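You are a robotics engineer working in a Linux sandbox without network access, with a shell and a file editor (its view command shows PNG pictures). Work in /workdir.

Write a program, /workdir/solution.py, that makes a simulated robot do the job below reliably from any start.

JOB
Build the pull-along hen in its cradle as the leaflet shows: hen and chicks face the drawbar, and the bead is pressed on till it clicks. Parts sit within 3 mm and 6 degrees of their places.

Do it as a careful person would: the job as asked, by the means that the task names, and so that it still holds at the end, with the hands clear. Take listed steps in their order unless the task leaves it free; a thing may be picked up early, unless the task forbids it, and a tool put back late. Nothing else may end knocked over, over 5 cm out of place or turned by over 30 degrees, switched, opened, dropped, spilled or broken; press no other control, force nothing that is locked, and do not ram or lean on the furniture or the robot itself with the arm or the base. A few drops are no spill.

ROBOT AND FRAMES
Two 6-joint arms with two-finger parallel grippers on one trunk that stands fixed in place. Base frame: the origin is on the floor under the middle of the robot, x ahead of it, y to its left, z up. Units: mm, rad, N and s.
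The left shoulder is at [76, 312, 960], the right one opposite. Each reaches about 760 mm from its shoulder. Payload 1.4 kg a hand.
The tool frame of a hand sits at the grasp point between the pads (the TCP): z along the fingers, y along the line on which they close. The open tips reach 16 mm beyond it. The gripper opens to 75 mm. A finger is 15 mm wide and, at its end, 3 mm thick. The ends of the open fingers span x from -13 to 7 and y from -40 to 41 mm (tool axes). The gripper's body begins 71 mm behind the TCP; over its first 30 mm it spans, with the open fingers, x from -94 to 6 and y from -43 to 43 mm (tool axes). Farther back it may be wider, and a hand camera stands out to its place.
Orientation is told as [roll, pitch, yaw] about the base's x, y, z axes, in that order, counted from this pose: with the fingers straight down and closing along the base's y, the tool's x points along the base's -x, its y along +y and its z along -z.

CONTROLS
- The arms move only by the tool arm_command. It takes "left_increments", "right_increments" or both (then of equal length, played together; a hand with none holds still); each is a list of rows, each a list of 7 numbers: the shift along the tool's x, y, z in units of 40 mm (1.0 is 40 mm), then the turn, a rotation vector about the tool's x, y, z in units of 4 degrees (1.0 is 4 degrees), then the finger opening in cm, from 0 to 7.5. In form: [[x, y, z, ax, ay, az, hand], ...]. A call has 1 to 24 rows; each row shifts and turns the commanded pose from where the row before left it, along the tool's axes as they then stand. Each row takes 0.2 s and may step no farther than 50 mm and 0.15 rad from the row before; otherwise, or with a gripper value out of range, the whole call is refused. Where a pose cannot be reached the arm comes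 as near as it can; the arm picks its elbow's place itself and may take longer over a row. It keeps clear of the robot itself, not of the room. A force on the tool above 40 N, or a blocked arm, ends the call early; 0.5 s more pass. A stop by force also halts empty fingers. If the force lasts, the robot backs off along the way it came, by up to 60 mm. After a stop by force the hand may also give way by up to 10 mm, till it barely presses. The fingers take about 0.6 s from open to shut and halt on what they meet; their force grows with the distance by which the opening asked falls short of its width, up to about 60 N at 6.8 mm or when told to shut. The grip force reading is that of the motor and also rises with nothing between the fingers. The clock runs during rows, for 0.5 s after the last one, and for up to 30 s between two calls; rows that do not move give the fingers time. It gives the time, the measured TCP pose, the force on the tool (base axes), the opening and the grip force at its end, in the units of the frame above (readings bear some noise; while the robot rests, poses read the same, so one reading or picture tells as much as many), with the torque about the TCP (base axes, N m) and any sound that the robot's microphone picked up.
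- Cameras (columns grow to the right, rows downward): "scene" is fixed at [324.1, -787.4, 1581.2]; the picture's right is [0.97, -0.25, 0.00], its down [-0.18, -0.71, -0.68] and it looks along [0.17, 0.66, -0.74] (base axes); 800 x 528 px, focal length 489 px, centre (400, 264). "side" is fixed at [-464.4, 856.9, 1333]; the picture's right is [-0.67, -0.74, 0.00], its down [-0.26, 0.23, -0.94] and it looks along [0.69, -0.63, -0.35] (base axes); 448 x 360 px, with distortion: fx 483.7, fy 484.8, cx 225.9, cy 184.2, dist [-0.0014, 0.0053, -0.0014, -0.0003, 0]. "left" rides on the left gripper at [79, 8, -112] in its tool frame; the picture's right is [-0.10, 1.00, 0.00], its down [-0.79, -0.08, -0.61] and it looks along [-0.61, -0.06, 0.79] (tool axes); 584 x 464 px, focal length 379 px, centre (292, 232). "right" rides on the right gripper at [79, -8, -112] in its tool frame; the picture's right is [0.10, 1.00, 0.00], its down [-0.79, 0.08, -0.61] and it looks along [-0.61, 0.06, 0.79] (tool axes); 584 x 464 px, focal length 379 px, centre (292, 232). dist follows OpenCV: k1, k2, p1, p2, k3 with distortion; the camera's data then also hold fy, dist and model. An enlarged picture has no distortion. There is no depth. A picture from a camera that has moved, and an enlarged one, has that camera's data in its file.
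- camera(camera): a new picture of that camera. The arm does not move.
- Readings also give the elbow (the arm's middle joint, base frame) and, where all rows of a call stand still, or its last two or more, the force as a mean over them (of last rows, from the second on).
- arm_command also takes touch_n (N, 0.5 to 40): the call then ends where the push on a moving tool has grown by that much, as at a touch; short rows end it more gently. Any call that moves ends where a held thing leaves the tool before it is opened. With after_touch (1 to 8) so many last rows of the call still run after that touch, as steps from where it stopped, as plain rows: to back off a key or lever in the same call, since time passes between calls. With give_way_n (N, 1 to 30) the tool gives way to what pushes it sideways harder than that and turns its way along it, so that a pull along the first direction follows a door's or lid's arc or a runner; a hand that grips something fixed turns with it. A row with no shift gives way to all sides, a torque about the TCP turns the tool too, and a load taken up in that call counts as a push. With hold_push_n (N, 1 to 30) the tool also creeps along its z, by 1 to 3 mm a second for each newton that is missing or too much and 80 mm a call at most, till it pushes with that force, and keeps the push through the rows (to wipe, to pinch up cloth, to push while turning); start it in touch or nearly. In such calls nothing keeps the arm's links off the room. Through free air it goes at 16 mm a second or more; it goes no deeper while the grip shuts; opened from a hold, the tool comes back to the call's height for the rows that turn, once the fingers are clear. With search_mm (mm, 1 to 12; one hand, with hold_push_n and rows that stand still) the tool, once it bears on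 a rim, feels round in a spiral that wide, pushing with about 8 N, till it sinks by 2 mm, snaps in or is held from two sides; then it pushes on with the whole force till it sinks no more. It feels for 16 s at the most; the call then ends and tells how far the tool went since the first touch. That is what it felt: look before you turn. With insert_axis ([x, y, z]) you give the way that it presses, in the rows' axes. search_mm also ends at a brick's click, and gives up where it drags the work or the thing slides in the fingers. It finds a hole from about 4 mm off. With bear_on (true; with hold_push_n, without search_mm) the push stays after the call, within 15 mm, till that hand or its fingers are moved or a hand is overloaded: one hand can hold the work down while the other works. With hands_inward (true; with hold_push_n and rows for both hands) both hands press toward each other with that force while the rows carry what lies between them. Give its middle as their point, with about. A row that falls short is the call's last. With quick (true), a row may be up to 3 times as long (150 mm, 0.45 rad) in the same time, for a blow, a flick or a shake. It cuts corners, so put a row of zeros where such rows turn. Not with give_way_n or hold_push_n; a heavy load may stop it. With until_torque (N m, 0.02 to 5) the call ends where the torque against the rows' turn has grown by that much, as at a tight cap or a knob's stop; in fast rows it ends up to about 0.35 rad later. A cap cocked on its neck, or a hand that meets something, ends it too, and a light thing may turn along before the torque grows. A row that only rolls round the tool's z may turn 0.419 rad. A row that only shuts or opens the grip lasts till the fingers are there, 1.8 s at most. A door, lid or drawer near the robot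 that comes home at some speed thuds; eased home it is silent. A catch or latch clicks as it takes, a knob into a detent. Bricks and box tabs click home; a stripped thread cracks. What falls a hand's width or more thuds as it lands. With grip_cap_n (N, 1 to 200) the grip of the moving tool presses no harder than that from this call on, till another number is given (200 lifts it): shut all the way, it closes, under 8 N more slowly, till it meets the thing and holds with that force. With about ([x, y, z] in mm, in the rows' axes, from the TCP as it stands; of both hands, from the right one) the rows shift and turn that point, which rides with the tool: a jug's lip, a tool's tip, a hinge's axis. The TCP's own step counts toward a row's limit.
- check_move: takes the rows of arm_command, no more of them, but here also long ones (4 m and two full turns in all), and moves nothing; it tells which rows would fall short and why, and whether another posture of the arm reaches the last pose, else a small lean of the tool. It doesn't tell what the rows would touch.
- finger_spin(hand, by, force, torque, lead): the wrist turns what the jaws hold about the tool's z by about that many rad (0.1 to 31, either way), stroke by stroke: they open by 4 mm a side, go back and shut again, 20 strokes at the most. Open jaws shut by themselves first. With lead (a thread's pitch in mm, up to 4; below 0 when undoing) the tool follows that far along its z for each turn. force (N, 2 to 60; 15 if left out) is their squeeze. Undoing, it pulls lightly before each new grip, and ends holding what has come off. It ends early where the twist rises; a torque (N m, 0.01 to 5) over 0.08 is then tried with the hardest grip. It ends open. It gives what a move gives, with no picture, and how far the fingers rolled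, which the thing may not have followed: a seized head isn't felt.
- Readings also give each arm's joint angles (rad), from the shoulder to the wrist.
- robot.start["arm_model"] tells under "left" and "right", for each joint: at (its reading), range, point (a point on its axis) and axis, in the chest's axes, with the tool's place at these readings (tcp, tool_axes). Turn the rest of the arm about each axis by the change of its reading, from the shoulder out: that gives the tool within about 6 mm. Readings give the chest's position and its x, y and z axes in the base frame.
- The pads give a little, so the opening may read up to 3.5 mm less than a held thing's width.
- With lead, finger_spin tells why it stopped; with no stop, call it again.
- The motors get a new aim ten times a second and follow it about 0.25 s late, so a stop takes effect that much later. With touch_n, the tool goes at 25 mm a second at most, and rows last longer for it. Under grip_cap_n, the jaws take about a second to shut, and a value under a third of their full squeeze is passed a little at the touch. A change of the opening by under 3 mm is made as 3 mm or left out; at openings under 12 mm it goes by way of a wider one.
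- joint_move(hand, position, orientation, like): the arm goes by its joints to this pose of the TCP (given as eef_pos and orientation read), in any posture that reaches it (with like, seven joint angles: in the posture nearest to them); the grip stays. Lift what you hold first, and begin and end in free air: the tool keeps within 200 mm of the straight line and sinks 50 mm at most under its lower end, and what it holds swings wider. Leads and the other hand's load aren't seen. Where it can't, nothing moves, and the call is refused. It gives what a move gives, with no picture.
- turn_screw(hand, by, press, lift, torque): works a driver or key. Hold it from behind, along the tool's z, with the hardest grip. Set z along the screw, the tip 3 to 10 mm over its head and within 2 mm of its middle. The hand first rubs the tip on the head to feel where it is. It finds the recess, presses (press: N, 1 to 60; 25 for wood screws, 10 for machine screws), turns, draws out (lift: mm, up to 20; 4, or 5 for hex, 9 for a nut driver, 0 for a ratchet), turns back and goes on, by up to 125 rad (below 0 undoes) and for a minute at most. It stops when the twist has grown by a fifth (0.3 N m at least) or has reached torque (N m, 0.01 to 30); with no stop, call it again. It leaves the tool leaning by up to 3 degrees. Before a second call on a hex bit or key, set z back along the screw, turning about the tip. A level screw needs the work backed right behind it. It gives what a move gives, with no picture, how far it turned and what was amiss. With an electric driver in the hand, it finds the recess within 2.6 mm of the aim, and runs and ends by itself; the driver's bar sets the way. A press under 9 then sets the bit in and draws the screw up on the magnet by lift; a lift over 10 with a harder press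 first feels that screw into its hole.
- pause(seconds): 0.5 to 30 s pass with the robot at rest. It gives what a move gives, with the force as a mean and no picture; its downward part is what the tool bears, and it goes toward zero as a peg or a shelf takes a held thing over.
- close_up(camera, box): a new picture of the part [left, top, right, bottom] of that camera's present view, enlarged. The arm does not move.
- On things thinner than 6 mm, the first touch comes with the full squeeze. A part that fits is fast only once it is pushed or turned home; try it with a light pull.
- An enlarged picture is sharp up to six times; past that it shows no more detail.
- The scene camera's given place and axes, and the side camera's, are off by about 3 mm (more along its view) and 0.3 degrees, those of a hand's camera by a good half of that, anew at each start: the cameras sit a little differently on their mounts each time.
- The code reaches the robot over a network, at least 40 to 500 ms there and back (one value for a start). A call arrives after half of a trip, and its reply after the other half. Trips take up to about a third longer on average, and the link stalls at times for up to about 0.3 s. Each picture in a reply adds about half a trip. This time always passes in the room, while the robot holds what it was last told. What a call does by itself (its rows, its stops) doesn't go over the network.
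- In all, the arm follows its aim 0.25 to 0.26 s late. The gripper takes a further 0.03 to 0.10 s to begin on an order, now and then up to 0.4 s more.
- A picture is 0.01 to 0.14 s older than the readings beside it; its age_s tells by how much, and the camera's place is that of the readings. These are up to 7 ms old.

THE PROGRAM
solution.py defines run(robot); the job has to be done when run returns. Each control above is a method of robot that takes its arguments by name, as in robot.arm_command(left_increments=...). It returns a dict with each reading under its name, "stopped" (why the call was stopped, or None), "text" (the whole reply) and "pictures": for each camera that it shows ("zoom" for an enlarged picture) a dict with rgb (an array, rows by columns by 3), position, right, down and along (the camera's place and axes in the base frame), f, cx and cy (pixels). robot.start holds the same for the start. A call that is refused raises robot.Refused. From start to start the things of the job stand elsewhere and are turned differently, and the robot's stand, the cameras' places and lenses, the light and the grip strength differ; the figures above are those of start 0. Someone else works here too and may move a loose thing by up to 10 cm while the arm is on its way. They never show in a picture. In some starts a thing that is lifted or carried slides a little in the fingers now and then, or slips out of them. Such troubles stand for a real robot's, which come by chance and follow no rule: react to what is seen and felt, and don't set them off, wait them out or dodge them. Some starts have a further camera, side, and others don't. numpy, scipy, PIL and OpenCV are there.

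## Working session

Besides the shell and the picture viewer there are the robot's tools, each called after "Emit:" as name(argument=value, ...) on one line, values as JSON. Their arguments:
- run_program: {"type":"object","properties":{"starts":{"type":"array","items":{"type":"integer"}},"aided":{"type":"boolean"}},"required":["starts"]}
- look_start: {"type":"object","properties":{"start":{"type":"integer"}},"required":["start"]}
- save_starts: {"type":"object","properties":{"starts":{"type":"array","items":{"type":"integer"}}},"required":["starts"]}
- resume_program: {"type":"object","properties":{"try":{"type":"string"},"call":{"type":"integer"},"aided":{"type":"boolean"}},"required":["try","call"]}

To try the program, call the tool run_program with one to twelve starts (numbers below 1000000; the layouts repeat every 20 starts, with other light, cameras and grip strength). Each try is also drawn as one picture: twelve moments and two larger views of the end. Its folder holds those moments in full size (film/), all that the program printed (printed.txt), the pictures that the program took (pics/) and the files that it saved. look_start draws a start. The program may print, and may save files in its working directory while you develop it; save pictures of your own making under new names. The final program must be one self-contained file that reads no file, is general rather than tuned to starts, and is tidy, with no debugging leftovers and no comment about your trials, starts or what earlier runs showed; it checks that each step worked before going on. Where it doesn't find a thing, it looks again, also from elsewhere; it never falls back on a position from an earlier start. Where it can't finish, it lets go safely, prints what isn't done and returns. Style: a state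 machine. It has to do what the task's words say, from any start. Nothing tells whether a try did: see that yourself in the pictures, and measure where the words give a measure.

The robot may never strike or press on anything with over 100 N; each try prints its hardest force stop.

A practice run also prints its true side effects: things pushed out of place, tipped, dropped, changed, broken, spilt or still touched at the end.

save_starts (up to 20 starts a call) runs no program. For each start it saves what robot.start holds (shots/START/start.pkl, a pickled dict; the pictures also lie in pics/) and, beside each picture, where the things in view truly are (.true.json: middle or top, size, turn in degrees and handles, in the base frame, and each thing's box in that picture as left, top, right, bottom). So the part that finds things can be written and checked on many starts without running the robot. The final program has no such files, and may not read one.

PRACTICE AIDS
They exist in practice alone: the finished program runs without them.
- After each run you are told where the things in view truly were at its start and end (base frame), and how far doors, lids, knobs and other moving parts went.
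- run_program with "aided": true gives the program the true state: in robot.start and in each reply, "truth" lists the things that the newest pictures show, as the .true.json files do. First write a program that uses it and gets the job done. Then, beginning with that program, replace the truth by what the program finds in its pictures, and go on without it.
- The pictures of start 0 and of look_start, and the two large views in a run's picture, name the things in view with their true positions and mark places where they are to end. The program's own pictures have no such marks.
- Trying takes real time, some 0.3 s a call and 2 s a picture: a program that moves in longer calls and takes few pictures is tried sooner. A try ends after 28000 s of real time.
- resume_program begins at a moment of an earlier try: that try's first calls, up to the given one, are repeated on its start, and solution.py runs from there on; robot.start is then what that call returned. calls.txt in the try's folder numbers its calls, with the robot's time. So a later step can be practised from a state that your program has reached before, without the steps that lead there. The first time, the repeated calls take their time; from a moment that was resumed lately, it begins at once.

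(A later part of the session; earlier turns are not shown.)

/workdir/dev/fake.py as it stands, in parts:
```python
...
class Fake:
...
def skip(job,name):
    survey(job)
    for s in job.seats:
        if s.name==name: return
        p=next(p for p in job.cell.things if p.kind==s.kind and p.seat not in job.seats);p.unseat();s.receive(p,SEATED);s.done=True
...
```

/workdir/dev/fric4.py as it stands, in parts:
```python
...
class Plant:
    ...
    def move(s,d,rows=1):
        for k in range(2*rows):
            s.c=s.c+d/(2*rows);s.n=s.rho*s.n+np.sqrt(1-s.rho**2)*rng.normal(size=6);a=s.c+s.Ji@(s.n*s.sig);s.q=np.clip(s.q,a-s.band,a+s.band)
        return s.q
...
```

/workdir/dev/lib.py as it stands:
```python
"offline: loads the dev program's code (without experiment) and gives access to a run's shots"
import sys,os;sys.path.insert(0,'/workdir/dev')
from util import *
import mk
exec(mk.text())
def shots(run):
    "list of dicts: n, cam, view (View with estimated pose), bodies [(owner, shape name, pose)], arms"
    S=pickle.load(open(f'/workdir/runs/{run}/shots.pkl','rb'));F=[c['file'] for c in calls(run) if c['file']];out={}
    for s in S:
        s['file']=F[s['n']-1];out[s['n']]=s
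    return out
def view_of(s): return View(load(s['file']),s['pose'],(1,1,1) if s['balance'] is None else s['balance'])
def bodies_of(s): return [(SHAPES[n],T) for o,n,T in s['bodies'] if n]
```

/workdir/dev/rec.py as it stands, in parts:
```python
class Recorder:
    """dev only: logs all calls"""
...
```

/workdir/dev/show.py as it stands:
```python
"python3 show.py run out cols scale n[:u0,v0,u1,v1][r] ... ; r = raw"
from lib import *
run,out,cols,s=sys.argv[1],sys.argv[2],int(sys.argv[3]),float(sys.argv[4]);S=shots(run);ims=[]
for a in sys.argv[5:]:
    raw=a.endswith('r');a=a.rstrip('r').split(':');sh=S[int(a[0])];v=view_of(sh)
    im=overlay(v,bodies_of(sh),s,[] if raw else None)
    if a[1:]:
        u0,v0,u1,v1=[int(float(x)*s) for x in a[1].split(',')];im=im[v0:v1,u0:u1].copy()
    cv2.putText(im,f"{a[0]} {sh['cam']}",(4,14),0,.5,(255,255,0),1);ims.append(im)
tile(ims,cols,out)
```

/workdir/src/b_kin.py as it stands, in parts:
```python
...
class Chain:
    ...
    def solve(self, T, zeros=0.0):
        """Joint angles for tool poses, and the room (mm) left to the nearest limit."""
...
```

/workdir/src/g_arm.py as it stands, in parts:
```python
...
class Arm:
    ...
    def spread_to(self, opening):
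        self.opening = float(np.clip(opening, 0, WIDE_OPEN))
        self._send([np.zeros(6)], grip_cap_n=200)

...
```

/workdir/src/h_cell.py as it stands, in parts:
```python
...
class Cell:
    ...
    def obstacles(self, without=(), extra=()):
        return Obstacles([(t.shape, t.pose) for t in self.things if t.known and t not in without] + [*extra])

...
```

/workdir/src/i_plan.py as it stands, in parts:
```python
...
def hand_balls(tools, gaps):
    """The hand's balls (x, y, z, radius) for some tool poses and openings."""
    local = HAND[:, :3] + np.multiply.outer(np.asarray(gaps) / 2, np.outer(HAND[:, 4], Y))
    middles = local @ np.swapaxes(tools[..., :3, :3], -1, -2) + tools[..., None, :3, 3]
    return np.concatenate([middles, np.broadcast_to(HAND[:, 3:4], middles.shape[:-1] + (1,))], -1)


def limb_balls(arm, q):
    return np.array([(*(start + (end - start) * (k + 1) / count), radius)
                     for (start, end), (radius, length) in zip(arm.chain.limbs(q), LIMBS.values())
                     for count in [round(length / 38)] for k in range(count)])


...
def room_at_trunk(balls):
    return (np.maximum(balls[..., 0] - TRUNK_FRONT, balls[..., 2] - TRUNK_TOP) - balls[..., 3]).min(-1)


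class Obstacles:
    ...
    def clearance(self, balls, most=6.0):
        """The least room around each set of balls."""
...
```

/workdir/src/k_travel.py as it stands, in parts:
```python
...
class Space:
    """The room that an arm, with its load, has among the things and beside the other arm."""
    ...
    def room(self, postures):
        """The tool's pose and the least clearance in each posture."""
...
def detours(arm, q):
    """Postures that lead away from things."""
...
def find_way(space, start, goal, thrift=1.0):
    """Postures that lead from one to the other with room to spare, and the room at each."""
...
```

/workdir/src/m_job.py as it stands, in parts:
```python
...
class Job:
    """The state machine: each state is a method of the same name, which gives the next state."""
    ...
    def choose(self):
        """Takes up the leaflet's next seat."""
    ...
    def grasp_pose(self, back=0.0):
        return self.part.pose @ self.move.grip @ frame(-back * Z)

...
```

```bash
cd /workdir && cat src/f_belief.py src/h_cell.py
```

```text
# ---------------------------------------------------------------- estimating

class Belief:
    """One Kalman filter over the errors of the arms, the cameras and the things."""

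    def __init__(self):
        self.x, self.P = np.zeros(0), np.zeros((0, 0))

    def add(self, sigma):
        self.x = np.r_[self.x, np.zeros(len(sigma))]
        self.P = block_diag(self.P, np.diag(sigma ** 2))
        return np.arange(len(self.x) - len(sigma), len(self.x))

    def fade(self, index, keep, sigma):
        """Keeps a share of what is known of some errors, and adds new doubt: sigmas or a covariance."""
        keep = np.ones(len(index)) * keep
        self.x[index] *= keep
        self.P[index] *= keep[:, None]
        self.P[:, index] *= keep
        self.P[np.ix_(index, index)] += np.diag(sigma ** 2) if sigma.ndim == 1 else sigma

    def learn(self, rows, information, pull, floor):
        """Takes in a measurement of rows @ x that is never better than floor."""
        damping = np.linalg.inv(np.eye(len(rows)) + information * floor ** 2)
        information, pull = damping @ information, damping @ pull
        across = self.P @ rows.T
        gain = across @ np.linalg.inv(np.eye(len(rows)) + information @ rows @ across)
        self.x += gain @ pull
        self.P -= gain @ information @ across.T
        self.P = (self.P + self.P.T) / 2


class Node:
    """A frame that rides on another, or on the floor, at a roughly known place."""

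    def __init__(self, belief, parent, base, sigma):
        self.belief, self.parent, self.base = belief, parent, base
        self.index = belief.add(sigma)

    @property
    def local(self):
        return nudged(self.base, self.belief.x[self.index])

    @property
    def pose(self):
        return self.local if self.parent is None else self.parent.pose @ self.local

    def rows(self):
        """How the frame's twist follows the errors."""
        rows = np.zeros((6, len(self.belief.x))) if self.parent is None else self.parent.rows()
        rows[:, self.index] += twists(self.pose)
        return rows


def relative_rows(node, other, at):
    """How a frame on one node moves against another node with the errors, along its own axes."""
    return twists(inv(at)) @ (node.rows() - (0 if other is None else other.rows()))


def doubt_between(node, other, at):
    rows = relative_rows(node, other, at)
    return rows @ node.belief.P @ rows.T


# ---------------------------------------------------------------- the cell

TABLE, WINDOW = 740.0, 65.0
TABLE_GREY = np.array([165.0, 161.0, 156.0])
FEWEST_EDGES, SURE = 15, 0.55
PICTURE_FLOOR = spread(0.12, 0.05)
STILL, SHIFTED = spread(0.3, 0.2), spread(3, 6)
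FIXTURES = ("cradle", "chassis", "tray1", "tray2")


def on_table(mm, degrees):
    """The spread of something that can only slide and turn on its base."""
    return spread([mm, mm, 0.03 * min(mm, 10)], [0.02, 0.02, degrees])


PINCH_POINT = frame([0, 0, 8])
SLID = spread([4, 0.6, 4], [3, 10, 3])


class Thing(Node):
    """A part or a fixture, with its shape. A held part's doubts are given along the hand's axes."""

    def __init__(self, belief, kind, parent, base, sigma):
        super().__init__(belief, parent, base, sigma)
        self.kind, self.shape = kind, SHAPES[kind]
        self.found, self.handled, self.play = True, False, sigma
        self.seat = self.origin = None

    @property
    def holder(self):
        return self.parent if isinstance(self.parent, Arm) else None

    @property
    def known(self):
        return all(thing.found for thing in lineage(self))

    @property
    def wander(self):
        """How far it may go when something disturbs it."""
        if self.holder:
            return SLID
        if self.kind == "chassis":
            return spread(1.5, [0.5, 5, 0.4])
        return SHIFTED if self.parent or self.kind not in FIXTURES else on_table(12, 4)

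    def _doubt(self, sigma):
        axes = twists(inv(self.base) @ PINCH_POINT) if self.holder else np.eye(6)
        return axes * sigma ** 2 @ axes.T

    def put(self, parent, base, sigma):
        self.parent, self.base, self.play = parent, base, sigma
        self.belief.fade(self.index, 0, self._doubt(sigma))

    def loosen(self, sigma):
        if not isinstance(self.parent, Thing):
            self.base, self.belief.x[self.index] = self.local, 0
        self.belief.fade(self.index, 1, self._doubt(sigma))

    def jostle(self):
        """It may have moved within the play that it has on its host, and so may they on theirs."""
        for thing in lineage(self)[1:]:
            self.belief.fade(thing.index, 0.7, 0.7 * thing.play)

    def unseat(self):
        if self.seat:
            self.seat.part, self.seat, self.origin = None, None, self.seat


class Camera(Node):
    def __init__(self, belief, name, picture, arm=None):
        if arm is None:
            super().__init__(belief, None, camera_pose(picture), spread([3, 3, 6], 0.4))
        else:
            super().__init__(belief, arm, inv(arm.read) @ camera_pose(picture), spread(2, 0.3))
        self.name, self.balance = name, None
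        self.lens = View(picture)
        self.view(picture)

    def covers(self, point):
        seen = place(inv(self.pose), point)
        return seen[2] > 40 and self.lens.inside(self.lens.pixels(seen), 10)

    def view(self, picture):
        if self.balance is None:
            self.balance = white_balance(View(picture, self.pose))
        return View(picture, self.pose, (1, 1, 1) if self.balance is None else self.balance)


def white_balance(view):
    """Gains that make the table grey, or None if too little of it is seen."""
    spots = np.array([(x, y, TABLE) for x in range(350, 760, 10) for y in range(-600, 450, 10)])
    pixels = view.project(spots)
    pixels = pixels[view.inside(pixels)]
    if len(pixels) < 200:
        return None
    colours = view.sample(pixels[:, None])[:, 0]
    colours = colours[(np.linalg.norm(hues(colours)[:, :2], axis=1) < 0.28)
                      & (colours.mean(1) > 0.6 * np.percentile(colours.mean(1), 80))]
    if len(colours) < 100:
        return None
    grey = np.median(colours, 0)
    return TABLE_GREY / grey


class Cell:
    """The robot, the things on the table, and what is known of them."""

    def __init__(self, robot):
        self.robot, self.belief = robot, Belief()
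        self.arms = {side: Arm(robot, self.belief, side) for side in ("left", "right")}
        self.arms["left"].other, self.arms["right"].other = self.arms["right"], self.arms["left"]
        self.cameras = {name: Camera(self.belief, name, picture, self.arms.get(name))
                        for name, picture in robot.start["pictures"].items()}
        self.things, self.chassis = [], None

    def add(self, kind, parent, base, sigma):
        self.things.append(Thing(self.belief, kind, parent, base, sigma))
        return self.things[-1]

    def riding_on(self, node):
        """A thing and all that it carries."""
        return [node] + [t for child in self.things if child.parent is node for t in self.riding_on(child)]

    def obstacles(self, without=(), extra=()):
        return Obstacles([(t.shape, t.pose) for t in self.things if t.known and t not in without] + [*extra])

    def bodies(self, camera=None):
        """Everything that a camera can see, by its owner."""
        owned = [(thing, thing.shape, thing.pose) for thing in self.things if thing.known]
        for arm in self.arms.values():
            owned += [(arm, shape, pose) for shape, pose in arm_bodies(arm)
                      if shape is not SHAPES["lens"] or camera is None or camera.parent is not arm]
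        return [owner for owner, _, _ in owned], [(shape, pose) for _, shape, pose in owned]

    def snap(self, name, target=None, window=WINDOW):
        """A new picture; enlarged to so many mm around a point, if one is given."""
        camera = self.cameras[name]
        if target is None:
            return camera, camera.view(self.robot.camera(camera=name)["pictures"][name])
        lens, point = camera.lens, place(inv(camera.pose), target)
        size = np.array([lens.width, lens.height])
        half = size / 2 * np.clip(2 * window * lens.f / max(point[2], 1) / lens.height, 1 / 6, 1)
        middle = np.clip(lens.pixels(point), half, size - half)
        box = [int(round(v)) for v in (*(middle - half), *(middle + half))]
        return camera, camera.view(self.robot.close_up(camera=name, box=box)["pictures"]["zoom"])

    def fit(self, shot, node, slack=STILL, blind=False):
        """Looks for a node, with what it carries, near where it should be; if blind, within slack only."""
        camera, view = shot
        view.pose = camera.pose
        owners, bodies = self.bodies(camera)
        group = self.riding_on(node) if isinstance(node, Thing) else [node]
        movers, leaders = ([i for i, owner in enumerate(owners) if owner in some] for some in (group, [node]))
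        doubt = np.diag(slack ** 2) + (0 if blind else 1.5 * doubt_between(node, camera, node.pose))
        return Fit(view, bodies, movers, node.pose, doubt, None if blind else leaders)

    def learn(self, shot, node):
        fit = self.fit(shot, node)
        if fit.expected >= FEWEST_EDGES and fit.sureness > SURE:
            self.belief.learn(relative_rows(node, shot[0], fit.start), fit.information, fit.pull, PICTURE_FLOOR)
        return fit

    def measure(self, shots, node):
        """Fits a node in pictures of the same moment, and learns from them.

        It counts as having moved only if that fits them clearly better.
        Tells whether it was found, or None if too little of it would show.
        """
        belief, base = self.belief, getattr(node, "base", None)
        before, outcomes = (belief.x, belief.P), []
        for first in [None, *range(len(shots))]:
            belief.x, belief.P, node.base = before[0].copy(), before[1].copy(), base
            if first is not None:
                node.loosen(node.wander)
            fits = [self.learn(shot, node) for shot in shots[first:] + shots[:first or 0]]
            fits = [fit for fit in fits if fit.expected >= FEWEST_EDGES]
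            merit = np.mean([min(fit.support, fit.sureness) for fit in fits] or [0])
            found = any(fit.sureness > SURE for fit in fits) if fits else None
            outcomes.append((merit - 0.17 * (first is not None), found, belief.x, belief.P, node.base))
            if first is None and (merit > 0.72 or not fits or not isinstance(node, Thing)):
                break
        if max(outcome[0] for outcome in outcomes) < 0.5:
            outcomes = outcomes[:1]
        _, found, belief.x, belief.P, node.base = max(outcomes, key=lambda outcome: outcome[0])
        return found

    def look(self, names, nodes, *zoom):
        shots = [self.snap(name, *zoom) for name in names if not zoom or self.cameras[name].covers(zoom[0])]
        return [self.measure(shots, node) for node in nodes]


def lineage(thing):
    """A thing and those it rides on, from the bottom up."""
    return (lineage(thing.parent) if isinstance(thing.parent, Thing) else []) + [thing]


def stack(thing):
    """The same without the cradle, which stays where it is."""
    return [member for member in lineage(thing) if member.kind != "cradle"]
```

```bash
cd /workdir && dev/v 035_start7 1073 1110 | cut -c1-170 | grep -v "^ *#"; dev/v 035_start7 1039 1064 fit | cut -c1-200 | head -50; cd dev; python3 show.py 035_start7 /tmp/a.png 3 0.8 337 338 343 344 345 346
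```

```text
= line_up 1073 p351
 watch [-0.8 0.7 19.2 0 -1.9 -1.1] hold [-0.1 -1.2 -0.3 -0.7 0.4 -1.2] ch [0.5 -0.1 0]
= enter 1076 p353
 advance F 0 -> [1.5 1.7 13.5 0.2 -3.2 0.1] read [-1. -0.8 0.5]
 watch [1.2 0.9 13.6 0.4 -3.1 -2.2] hold [-0.1 -1.3 -0.2 -0.7 0.9 -3.5] ch [0.8 0 0]
= line_up 1085 p355
 watch [0.7 0.3 21.6 -0.1 -2.8 2.1] hold [-0.2 -0.5 0 -0.8 0.7 -1.1] ch [0.7 -0.1 0]
 watch [1.6 -0.7 22.5 0.1 -3.2 1.9] hold [-0.1 -0.7 0 -0.7 0.3 0.7] ch [0.7 -0.1 0]
 watch [0.9 -1.5 18.5 -0.1 -2.9 1.1] hold [0 -0.7 0.1 -0.6 0 1.7] ch [0.6 -0.1 0]
= enter 1096 p361
 advance F 0 -> [-0.7 0 10.4 0.1 -2.7 0.2] read [1.2 -0.7 1.5]
 watch [0.1 -1. 11.1 0 -2.7 -1.6] hold [0.4 -1.1 0.2 -0.9 -0.2 0] ch [0.5 -0.1 0]
= push 1102 p363
 advance F 1.5 -> [-1.0 -1.2 3.0 -0.4 -2.2 0.1] read [11.7 3.2 2.3]
 advance F 1.5 -> [-0.2 -0.9 0.7 0 -2.5 0] read [5.6 1.2 3.5]
 advance F 1.5 -> [-0.3 -0.6 -0.6 0.1 -2.1 0] read [-6.6 0.2 1.5]
 watch [0.7 -0.9 0 0.5 -1.8 -2.5] hold [0.8 -0.7 0.3 -0.5 -0.4 -1.8] ch [0.3 0 0]
= release 1107 p365
= check 1109 p365
 judge teal feather left right AMISS [1.3 -0.2 -0.7 1.3 4.9 0.3]
 judge teal feather scene GOOD [0.6 -0.1 -0.9 0.8 -0.2 0.5]
= line_up 1039 p337
 watch [1.1 0 20.0 0.2 -1.9 2.2] hold [0.3 -0.5 -0.2 -0.6 -0.3 1.2] ch [0.6 0 0]
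 watch [1.9 -0.4 20.1 0 -2.1 -1.3] hold [0 -1.1 -0.3 -0.7 0.3 -0.1] ch [0.6 0 0]
 watch [1.4 0.1 20.8 0.2 -2.4 -1.9] hold [0 -1.1 -0.3 -0.6 0.6 -2.1] ch [0.6 -0.1 0]
= enter 1049 p343
 advance F 0 -> [1.2 0.3 12.9 0 -2.6 0.1] read [0.4 0.2 1.8]
 watch [0.9 0.1 13.7 0.3 -1.9 -1.8] hold [-0.3 -1.2 -0.3 -0.5 1.2 -4.0] ch [0.6 0 0]
= line_up 1058 p345
 watch [-1.5 -0.4 19.6 0 -2.6 6.3] hold [-0.6 -1.0 0.4 -0.4 0.7 2.6] ch [0.7 -0.1 0]
 watch [0.7 0.7 18.6 0.1 -3.1 -1.0] hold [-0.2 -0.7 0.2 -0.3 0.4 1.2] ch [0.6 -0.1 0]
= enter 1064 p349
 advance F 0 -> [-0.7 0 11.6 0 -2.7 0.2] read [-1.7 -0.6 1.]
 watch [-0.1 -0.1 12.3 -0.2 -3.1 -1.4] hold [0.2 -0.9 0.2 -0.6 0.1 -0.2] ch [0.5 0 0]
```

View /tmp/a.png

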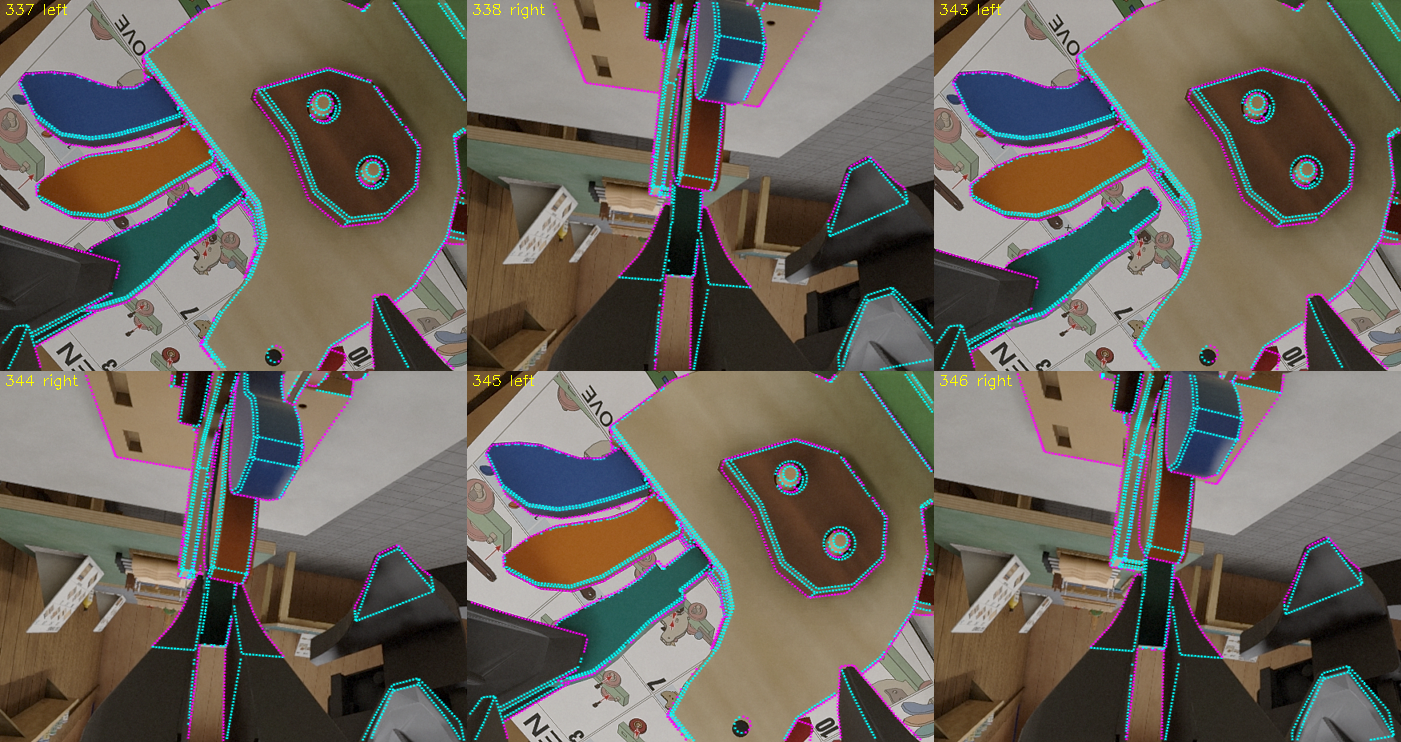

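```bash
cd /workdir && cat src/b_kin.py | sed -n 1,76p; cat > dev/t12.py <<'E'
import fake
from fake import *
f=Fake(12);fake.JOB=JOB=Job(Recorder(f));skip(JOB,'orange feather')
JOB.choose();cell=JOB.cell;arm=JOB.move.arm
arm.spread_to(20)
sp=Space(cell,arm)
for b in (0,30,60,100):
    T=JOB.grasp_pose(b);q,room=arm.solve(T);print(b,q,room,sp.room([q])[1], sp.obstacles.clearance(limb_balls(arm,q),30),sp.obstacles.clearance(hand_balls(T,20.),30),room_at_trunk(hand_balls(T,20.)))
q=arm.solve(JOB.grasp_pose(30))[0]
print(find_way(sp,arm.q,q) is not None)
print([round(r,1) for r in sp.room(detours(arm,q))[1]])
E
cd dev; python3 t12.py; tail -30 fk/12.txt | cut -c1-150
```

```text
# ---------------------------------------------------------------- kinematics

HAND_DOWN = np.diag([-1.0, 1.0, -1.0])
UPPER_ARM, FOREARM, WRIST_LINK = 264.0, 252.24, 74.0
SHOULDER_OUT, ELBOW_STEP, ELBOW_ZERO = 20.0, 60.0, 0.2402
TCP_FROM_WRIST = np.array([44.0, 0.0, 166.3])
JOINT_RANGE = np.array([[-2.583, 3.019], [-1.535, 2.059], [0.035, 3.054],
                        [-1.535, 1.535], [0.2, 2.94], [-2.059, 2.059]])


def tool_axes(direction, closing):
    """Tool axes with the fingers along a direction, closing as near as may be along another."""
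    z = unit(direction)
    y = unit(closing - z * (np.asarray(closing) @ z))
    return np.column_stack([np.cross(y, z), y, z])


class Chain:
    """The links of one arm: joint angles to tool pose and back."""

    def __init__(self, side, foot):
        self.sign = 1.0 if side == "left" else -1.0
        self.foot = np.asarray(foot, float)

    def joints(self, q):
        """A point on each joint's axis, the axes, and the tool's frame."""
        c, s = np.cos(q[0]), -self.sign * np.sin(q[0])
        out, across = np.array([c, s, 0.0]), np.array([-s, c, 0.0])
        pitch = q[1] + q[2] + q[3]
        upper, fore, link, fifth = (out * np.sin(a) + Z * np.cos(a) for a in
                                    (q[1], q[1] + q[2] - ELBOW_ZERO, pitch, pitch + np.pi / 2))
        shoulder = self.foot + SHOULDER_OUT * out
        elbow = shoulder + UPPER_ARM * upper
        bend = elbow + FOREARM * fore
        wrist = bend + WRIST_LINK * link
        z = link * np.sin(q[4]) - self.sign * across * np.cos(q[4])
        y = link * np.cos(q[4]) * self.sign + across * np.sin(q[4])
        c, s = np.cos(q[5]), -self.sign * np.sin(q[5])
        R = np.column_stack([fifth * c + y * s, y * c - fifth * s, z])
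        return (np.array([self.foot, shoulder, elbow, bend, wrist, wrist]),
                np.array([-self.sign * Z, across, across, across, -self.sign * fifth, -self.sign * z]),
                frame(wrist + R @ TCP_FROM_WRIST, R))

    def limbs(self, q):
        """The ends of the upper arm, the elbow's step, the forearm, the wrist and the wrist's motor."""
        (_, shoulder, elbow, bend, wrist, _), axes, _ = self.joints(q)
        step = elbow + ELBOW_STEP * rot(axes[1] * (ELBOW_ZERO - np.pi / 2)) @ unit(bend - elbow)
        return [(shoulder, elbow), (elbow, step), (step, bend), (bend, wrist), (wrist, wrist + 48 * self.sign * axes[4])]

    def tool(self, q):
        return self.joints(q)[2]

    def solve(self, T, zeros=0.0):
        """Joint angles for tool poses, and the room (mm) left to the nearest limit."""
        x, y, z = T[..., :3, 0], T[..., :3, 1], T[..., :3, 2]
        wrist = T[..., :3, 3] - T[..., :3, :3] @ TCP_FROM_WRIST - self.foot
        heading = np.arctan2(wrist[..., 1], wrist[..., 0])
        c, s = np.cos(heading), np.sin(heading)
        x_out, y_out, z_out, reach = (v[..., 0] * c + v[..., 1] * s for v in (x, y, z, wrist))
        pitch = np.arctan2(z_out, z[..., 2]) % (2 * np.pi)
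        r = reach - SHOULDER_OUT - WRIST_LINK * np.sin(pitch)
        h = wrist[..., 2] - WRIST_LINK * np.cos(pitch)
        span = np.hypot(r, h)
        elbow = np.arccos(np.clip((span ** 2 - UPPER_ARM ** 2 - FOREARM ** 2)
                                  / (2 * UPPER_ARM * FOREARM), -1, 1))
        upper = np.arctan2(r, h) - np.arctan2(FOREARM * np.sin(elbow),
                                              UPPER_ARM + FOREARM * np.cos(elbow))
        roll = np.arctan2(y[..., 2] * np.sin(pitch) - y_out * np.cos(pitch),
                          x_out * np.cos(pitch) - x[..., 2] * np.sin(pitch))
        lean = np.arccos(np.clip(self.sign * (z[..., 0] * s - z[..., 1] * c), -1, 1))
        q = np.stack([-self.sign * heading, upper, elbow + ELBOW_ZERO,
                      pitch - upper - elbow - ELBOW_ZERO, lean, -self.sign * roll], -1) - zeros
        slack = np.minimum(q - JOINT_RANGE[:, 0], JOINT_RANGE[:, 1] - q)
        return q, np.minimum(UPPER_ARM + FOREARM - span, 110 * slack.min(-1))
== choose [] call 6 pic 0 cpu 2
   -> orange feather right cost 7.1 grip w 9.9 dir [ 0.28  0.61 -0.74]
0 [-0.51  1.27  0.64  1.31  0.84 -1.66] 10.217901046801614 [4.93] 30.0 4.933805110289786 302.9513187628477
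30 [-0.54  1.31  0.46  1.47  0.85 -1.71] 3.2448956877087767 [4.94] 30.0 4.943544565513276 294.4666757611567
60 [-0.58  1.38  0.24  1.66  0.85 -1.76] -13.593429988911312 [15.51] 30.0 17.93016475150553 285.9820327594657
100 [-0.63  1.33  0.24  1.75  0.86 -1.83] -23.817656525786635 [30.] 30.0 30.0 274.66917542387785
False
[np.float64(30.0), np.float64(30.0), np.float64(30.0), np.float64(30.0), np.float64(30.0)]
   watch [ 0.48 -1.06 19.31  0.    0.   -0.12] hold [0. 0. 0. 0. 0. 0.] ch [0. 0. 0.]
== enter [blue feather] call 483 pic 0 cpu 147
    # settle right 0 calls miss [0. 0. 0.]
   advance F 0.0 -> [ 0.02 -0.04  9.7   0.    0.   -0.  ] read [-0.6 -0.3 -0.7]
   watch [ 0.02 -0.04  9.7   0.    0.   -0.  ] hold [0. 0. 0. 0. 0. 0.] ch [0. 0. 0.]
== push [blue feather] call 485 pic 0 cpu 147
   advance F 1.5 -> [ 0.03 -0.06  5.7   0.    0.   -0.01] read [-0.6 -0.3 -0.7]
   advance F 1.5 -> [ 0.04 -0.08  1.7   0.    0.   -0.01] read [-0.6 -0.3 -0.7]
   advance F 1.5 -> [ 0.04 -0.09 -0.8   0.    0.   -0.01] read [-0.6 -0.3 -0.7]
   watch [ 0.04 -0.09 -0.8   0.    0.   -0.01] hold [0. 0. 0. 0. 0. 0.] ch [0. 0. 0.]
== release [blue feather] call 488 pic 0 cpu 147
== check [blue feather] call 490 pic 0 cpu 147
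   judge blue feather left right GOOD [0. 0. 0. 0. 0. 0.]
== choose [blue feather] call 490 pic 0 cpu 147
   -> orange feather right cost 7.1 grip w 9.9 dir [ 0.28  0.61 -0.74]
== reach [orange feather] call 490 pic 0 cpu 148
REACH: the right arm has no clear way
== recover [orange feather] call 492 pic 0 cpu 170
== choose [orange feather] call 492 pic 0 cpu 170
   -> orange feather right cost 9.6 grip w 9.9 dir [ 0.28  0.61 -0.74]
== reach [orange feather] call 492 pic 0 cpu 170
REACH: the right arm has no clear way
== recover [orange feather] call 492 pic 0 cpu 181
== choose [orange feather] call 492 pic 0 cpu 181
   -> orange feather right cost 12.1 grip w 9.9 dir [ 0.28  0.61 -0.74]
== reach [orange feather] call 492 pic 0 cpu 181
REACH: the right arm has no clear way
== recover [orange feather] call 492 pic 0 cpu 192
Not done: orange feather, teal feather, comb, first chick, second chick, third chick
START 12 rows 2430 calls 492 cpu 195 setbacks 3
```

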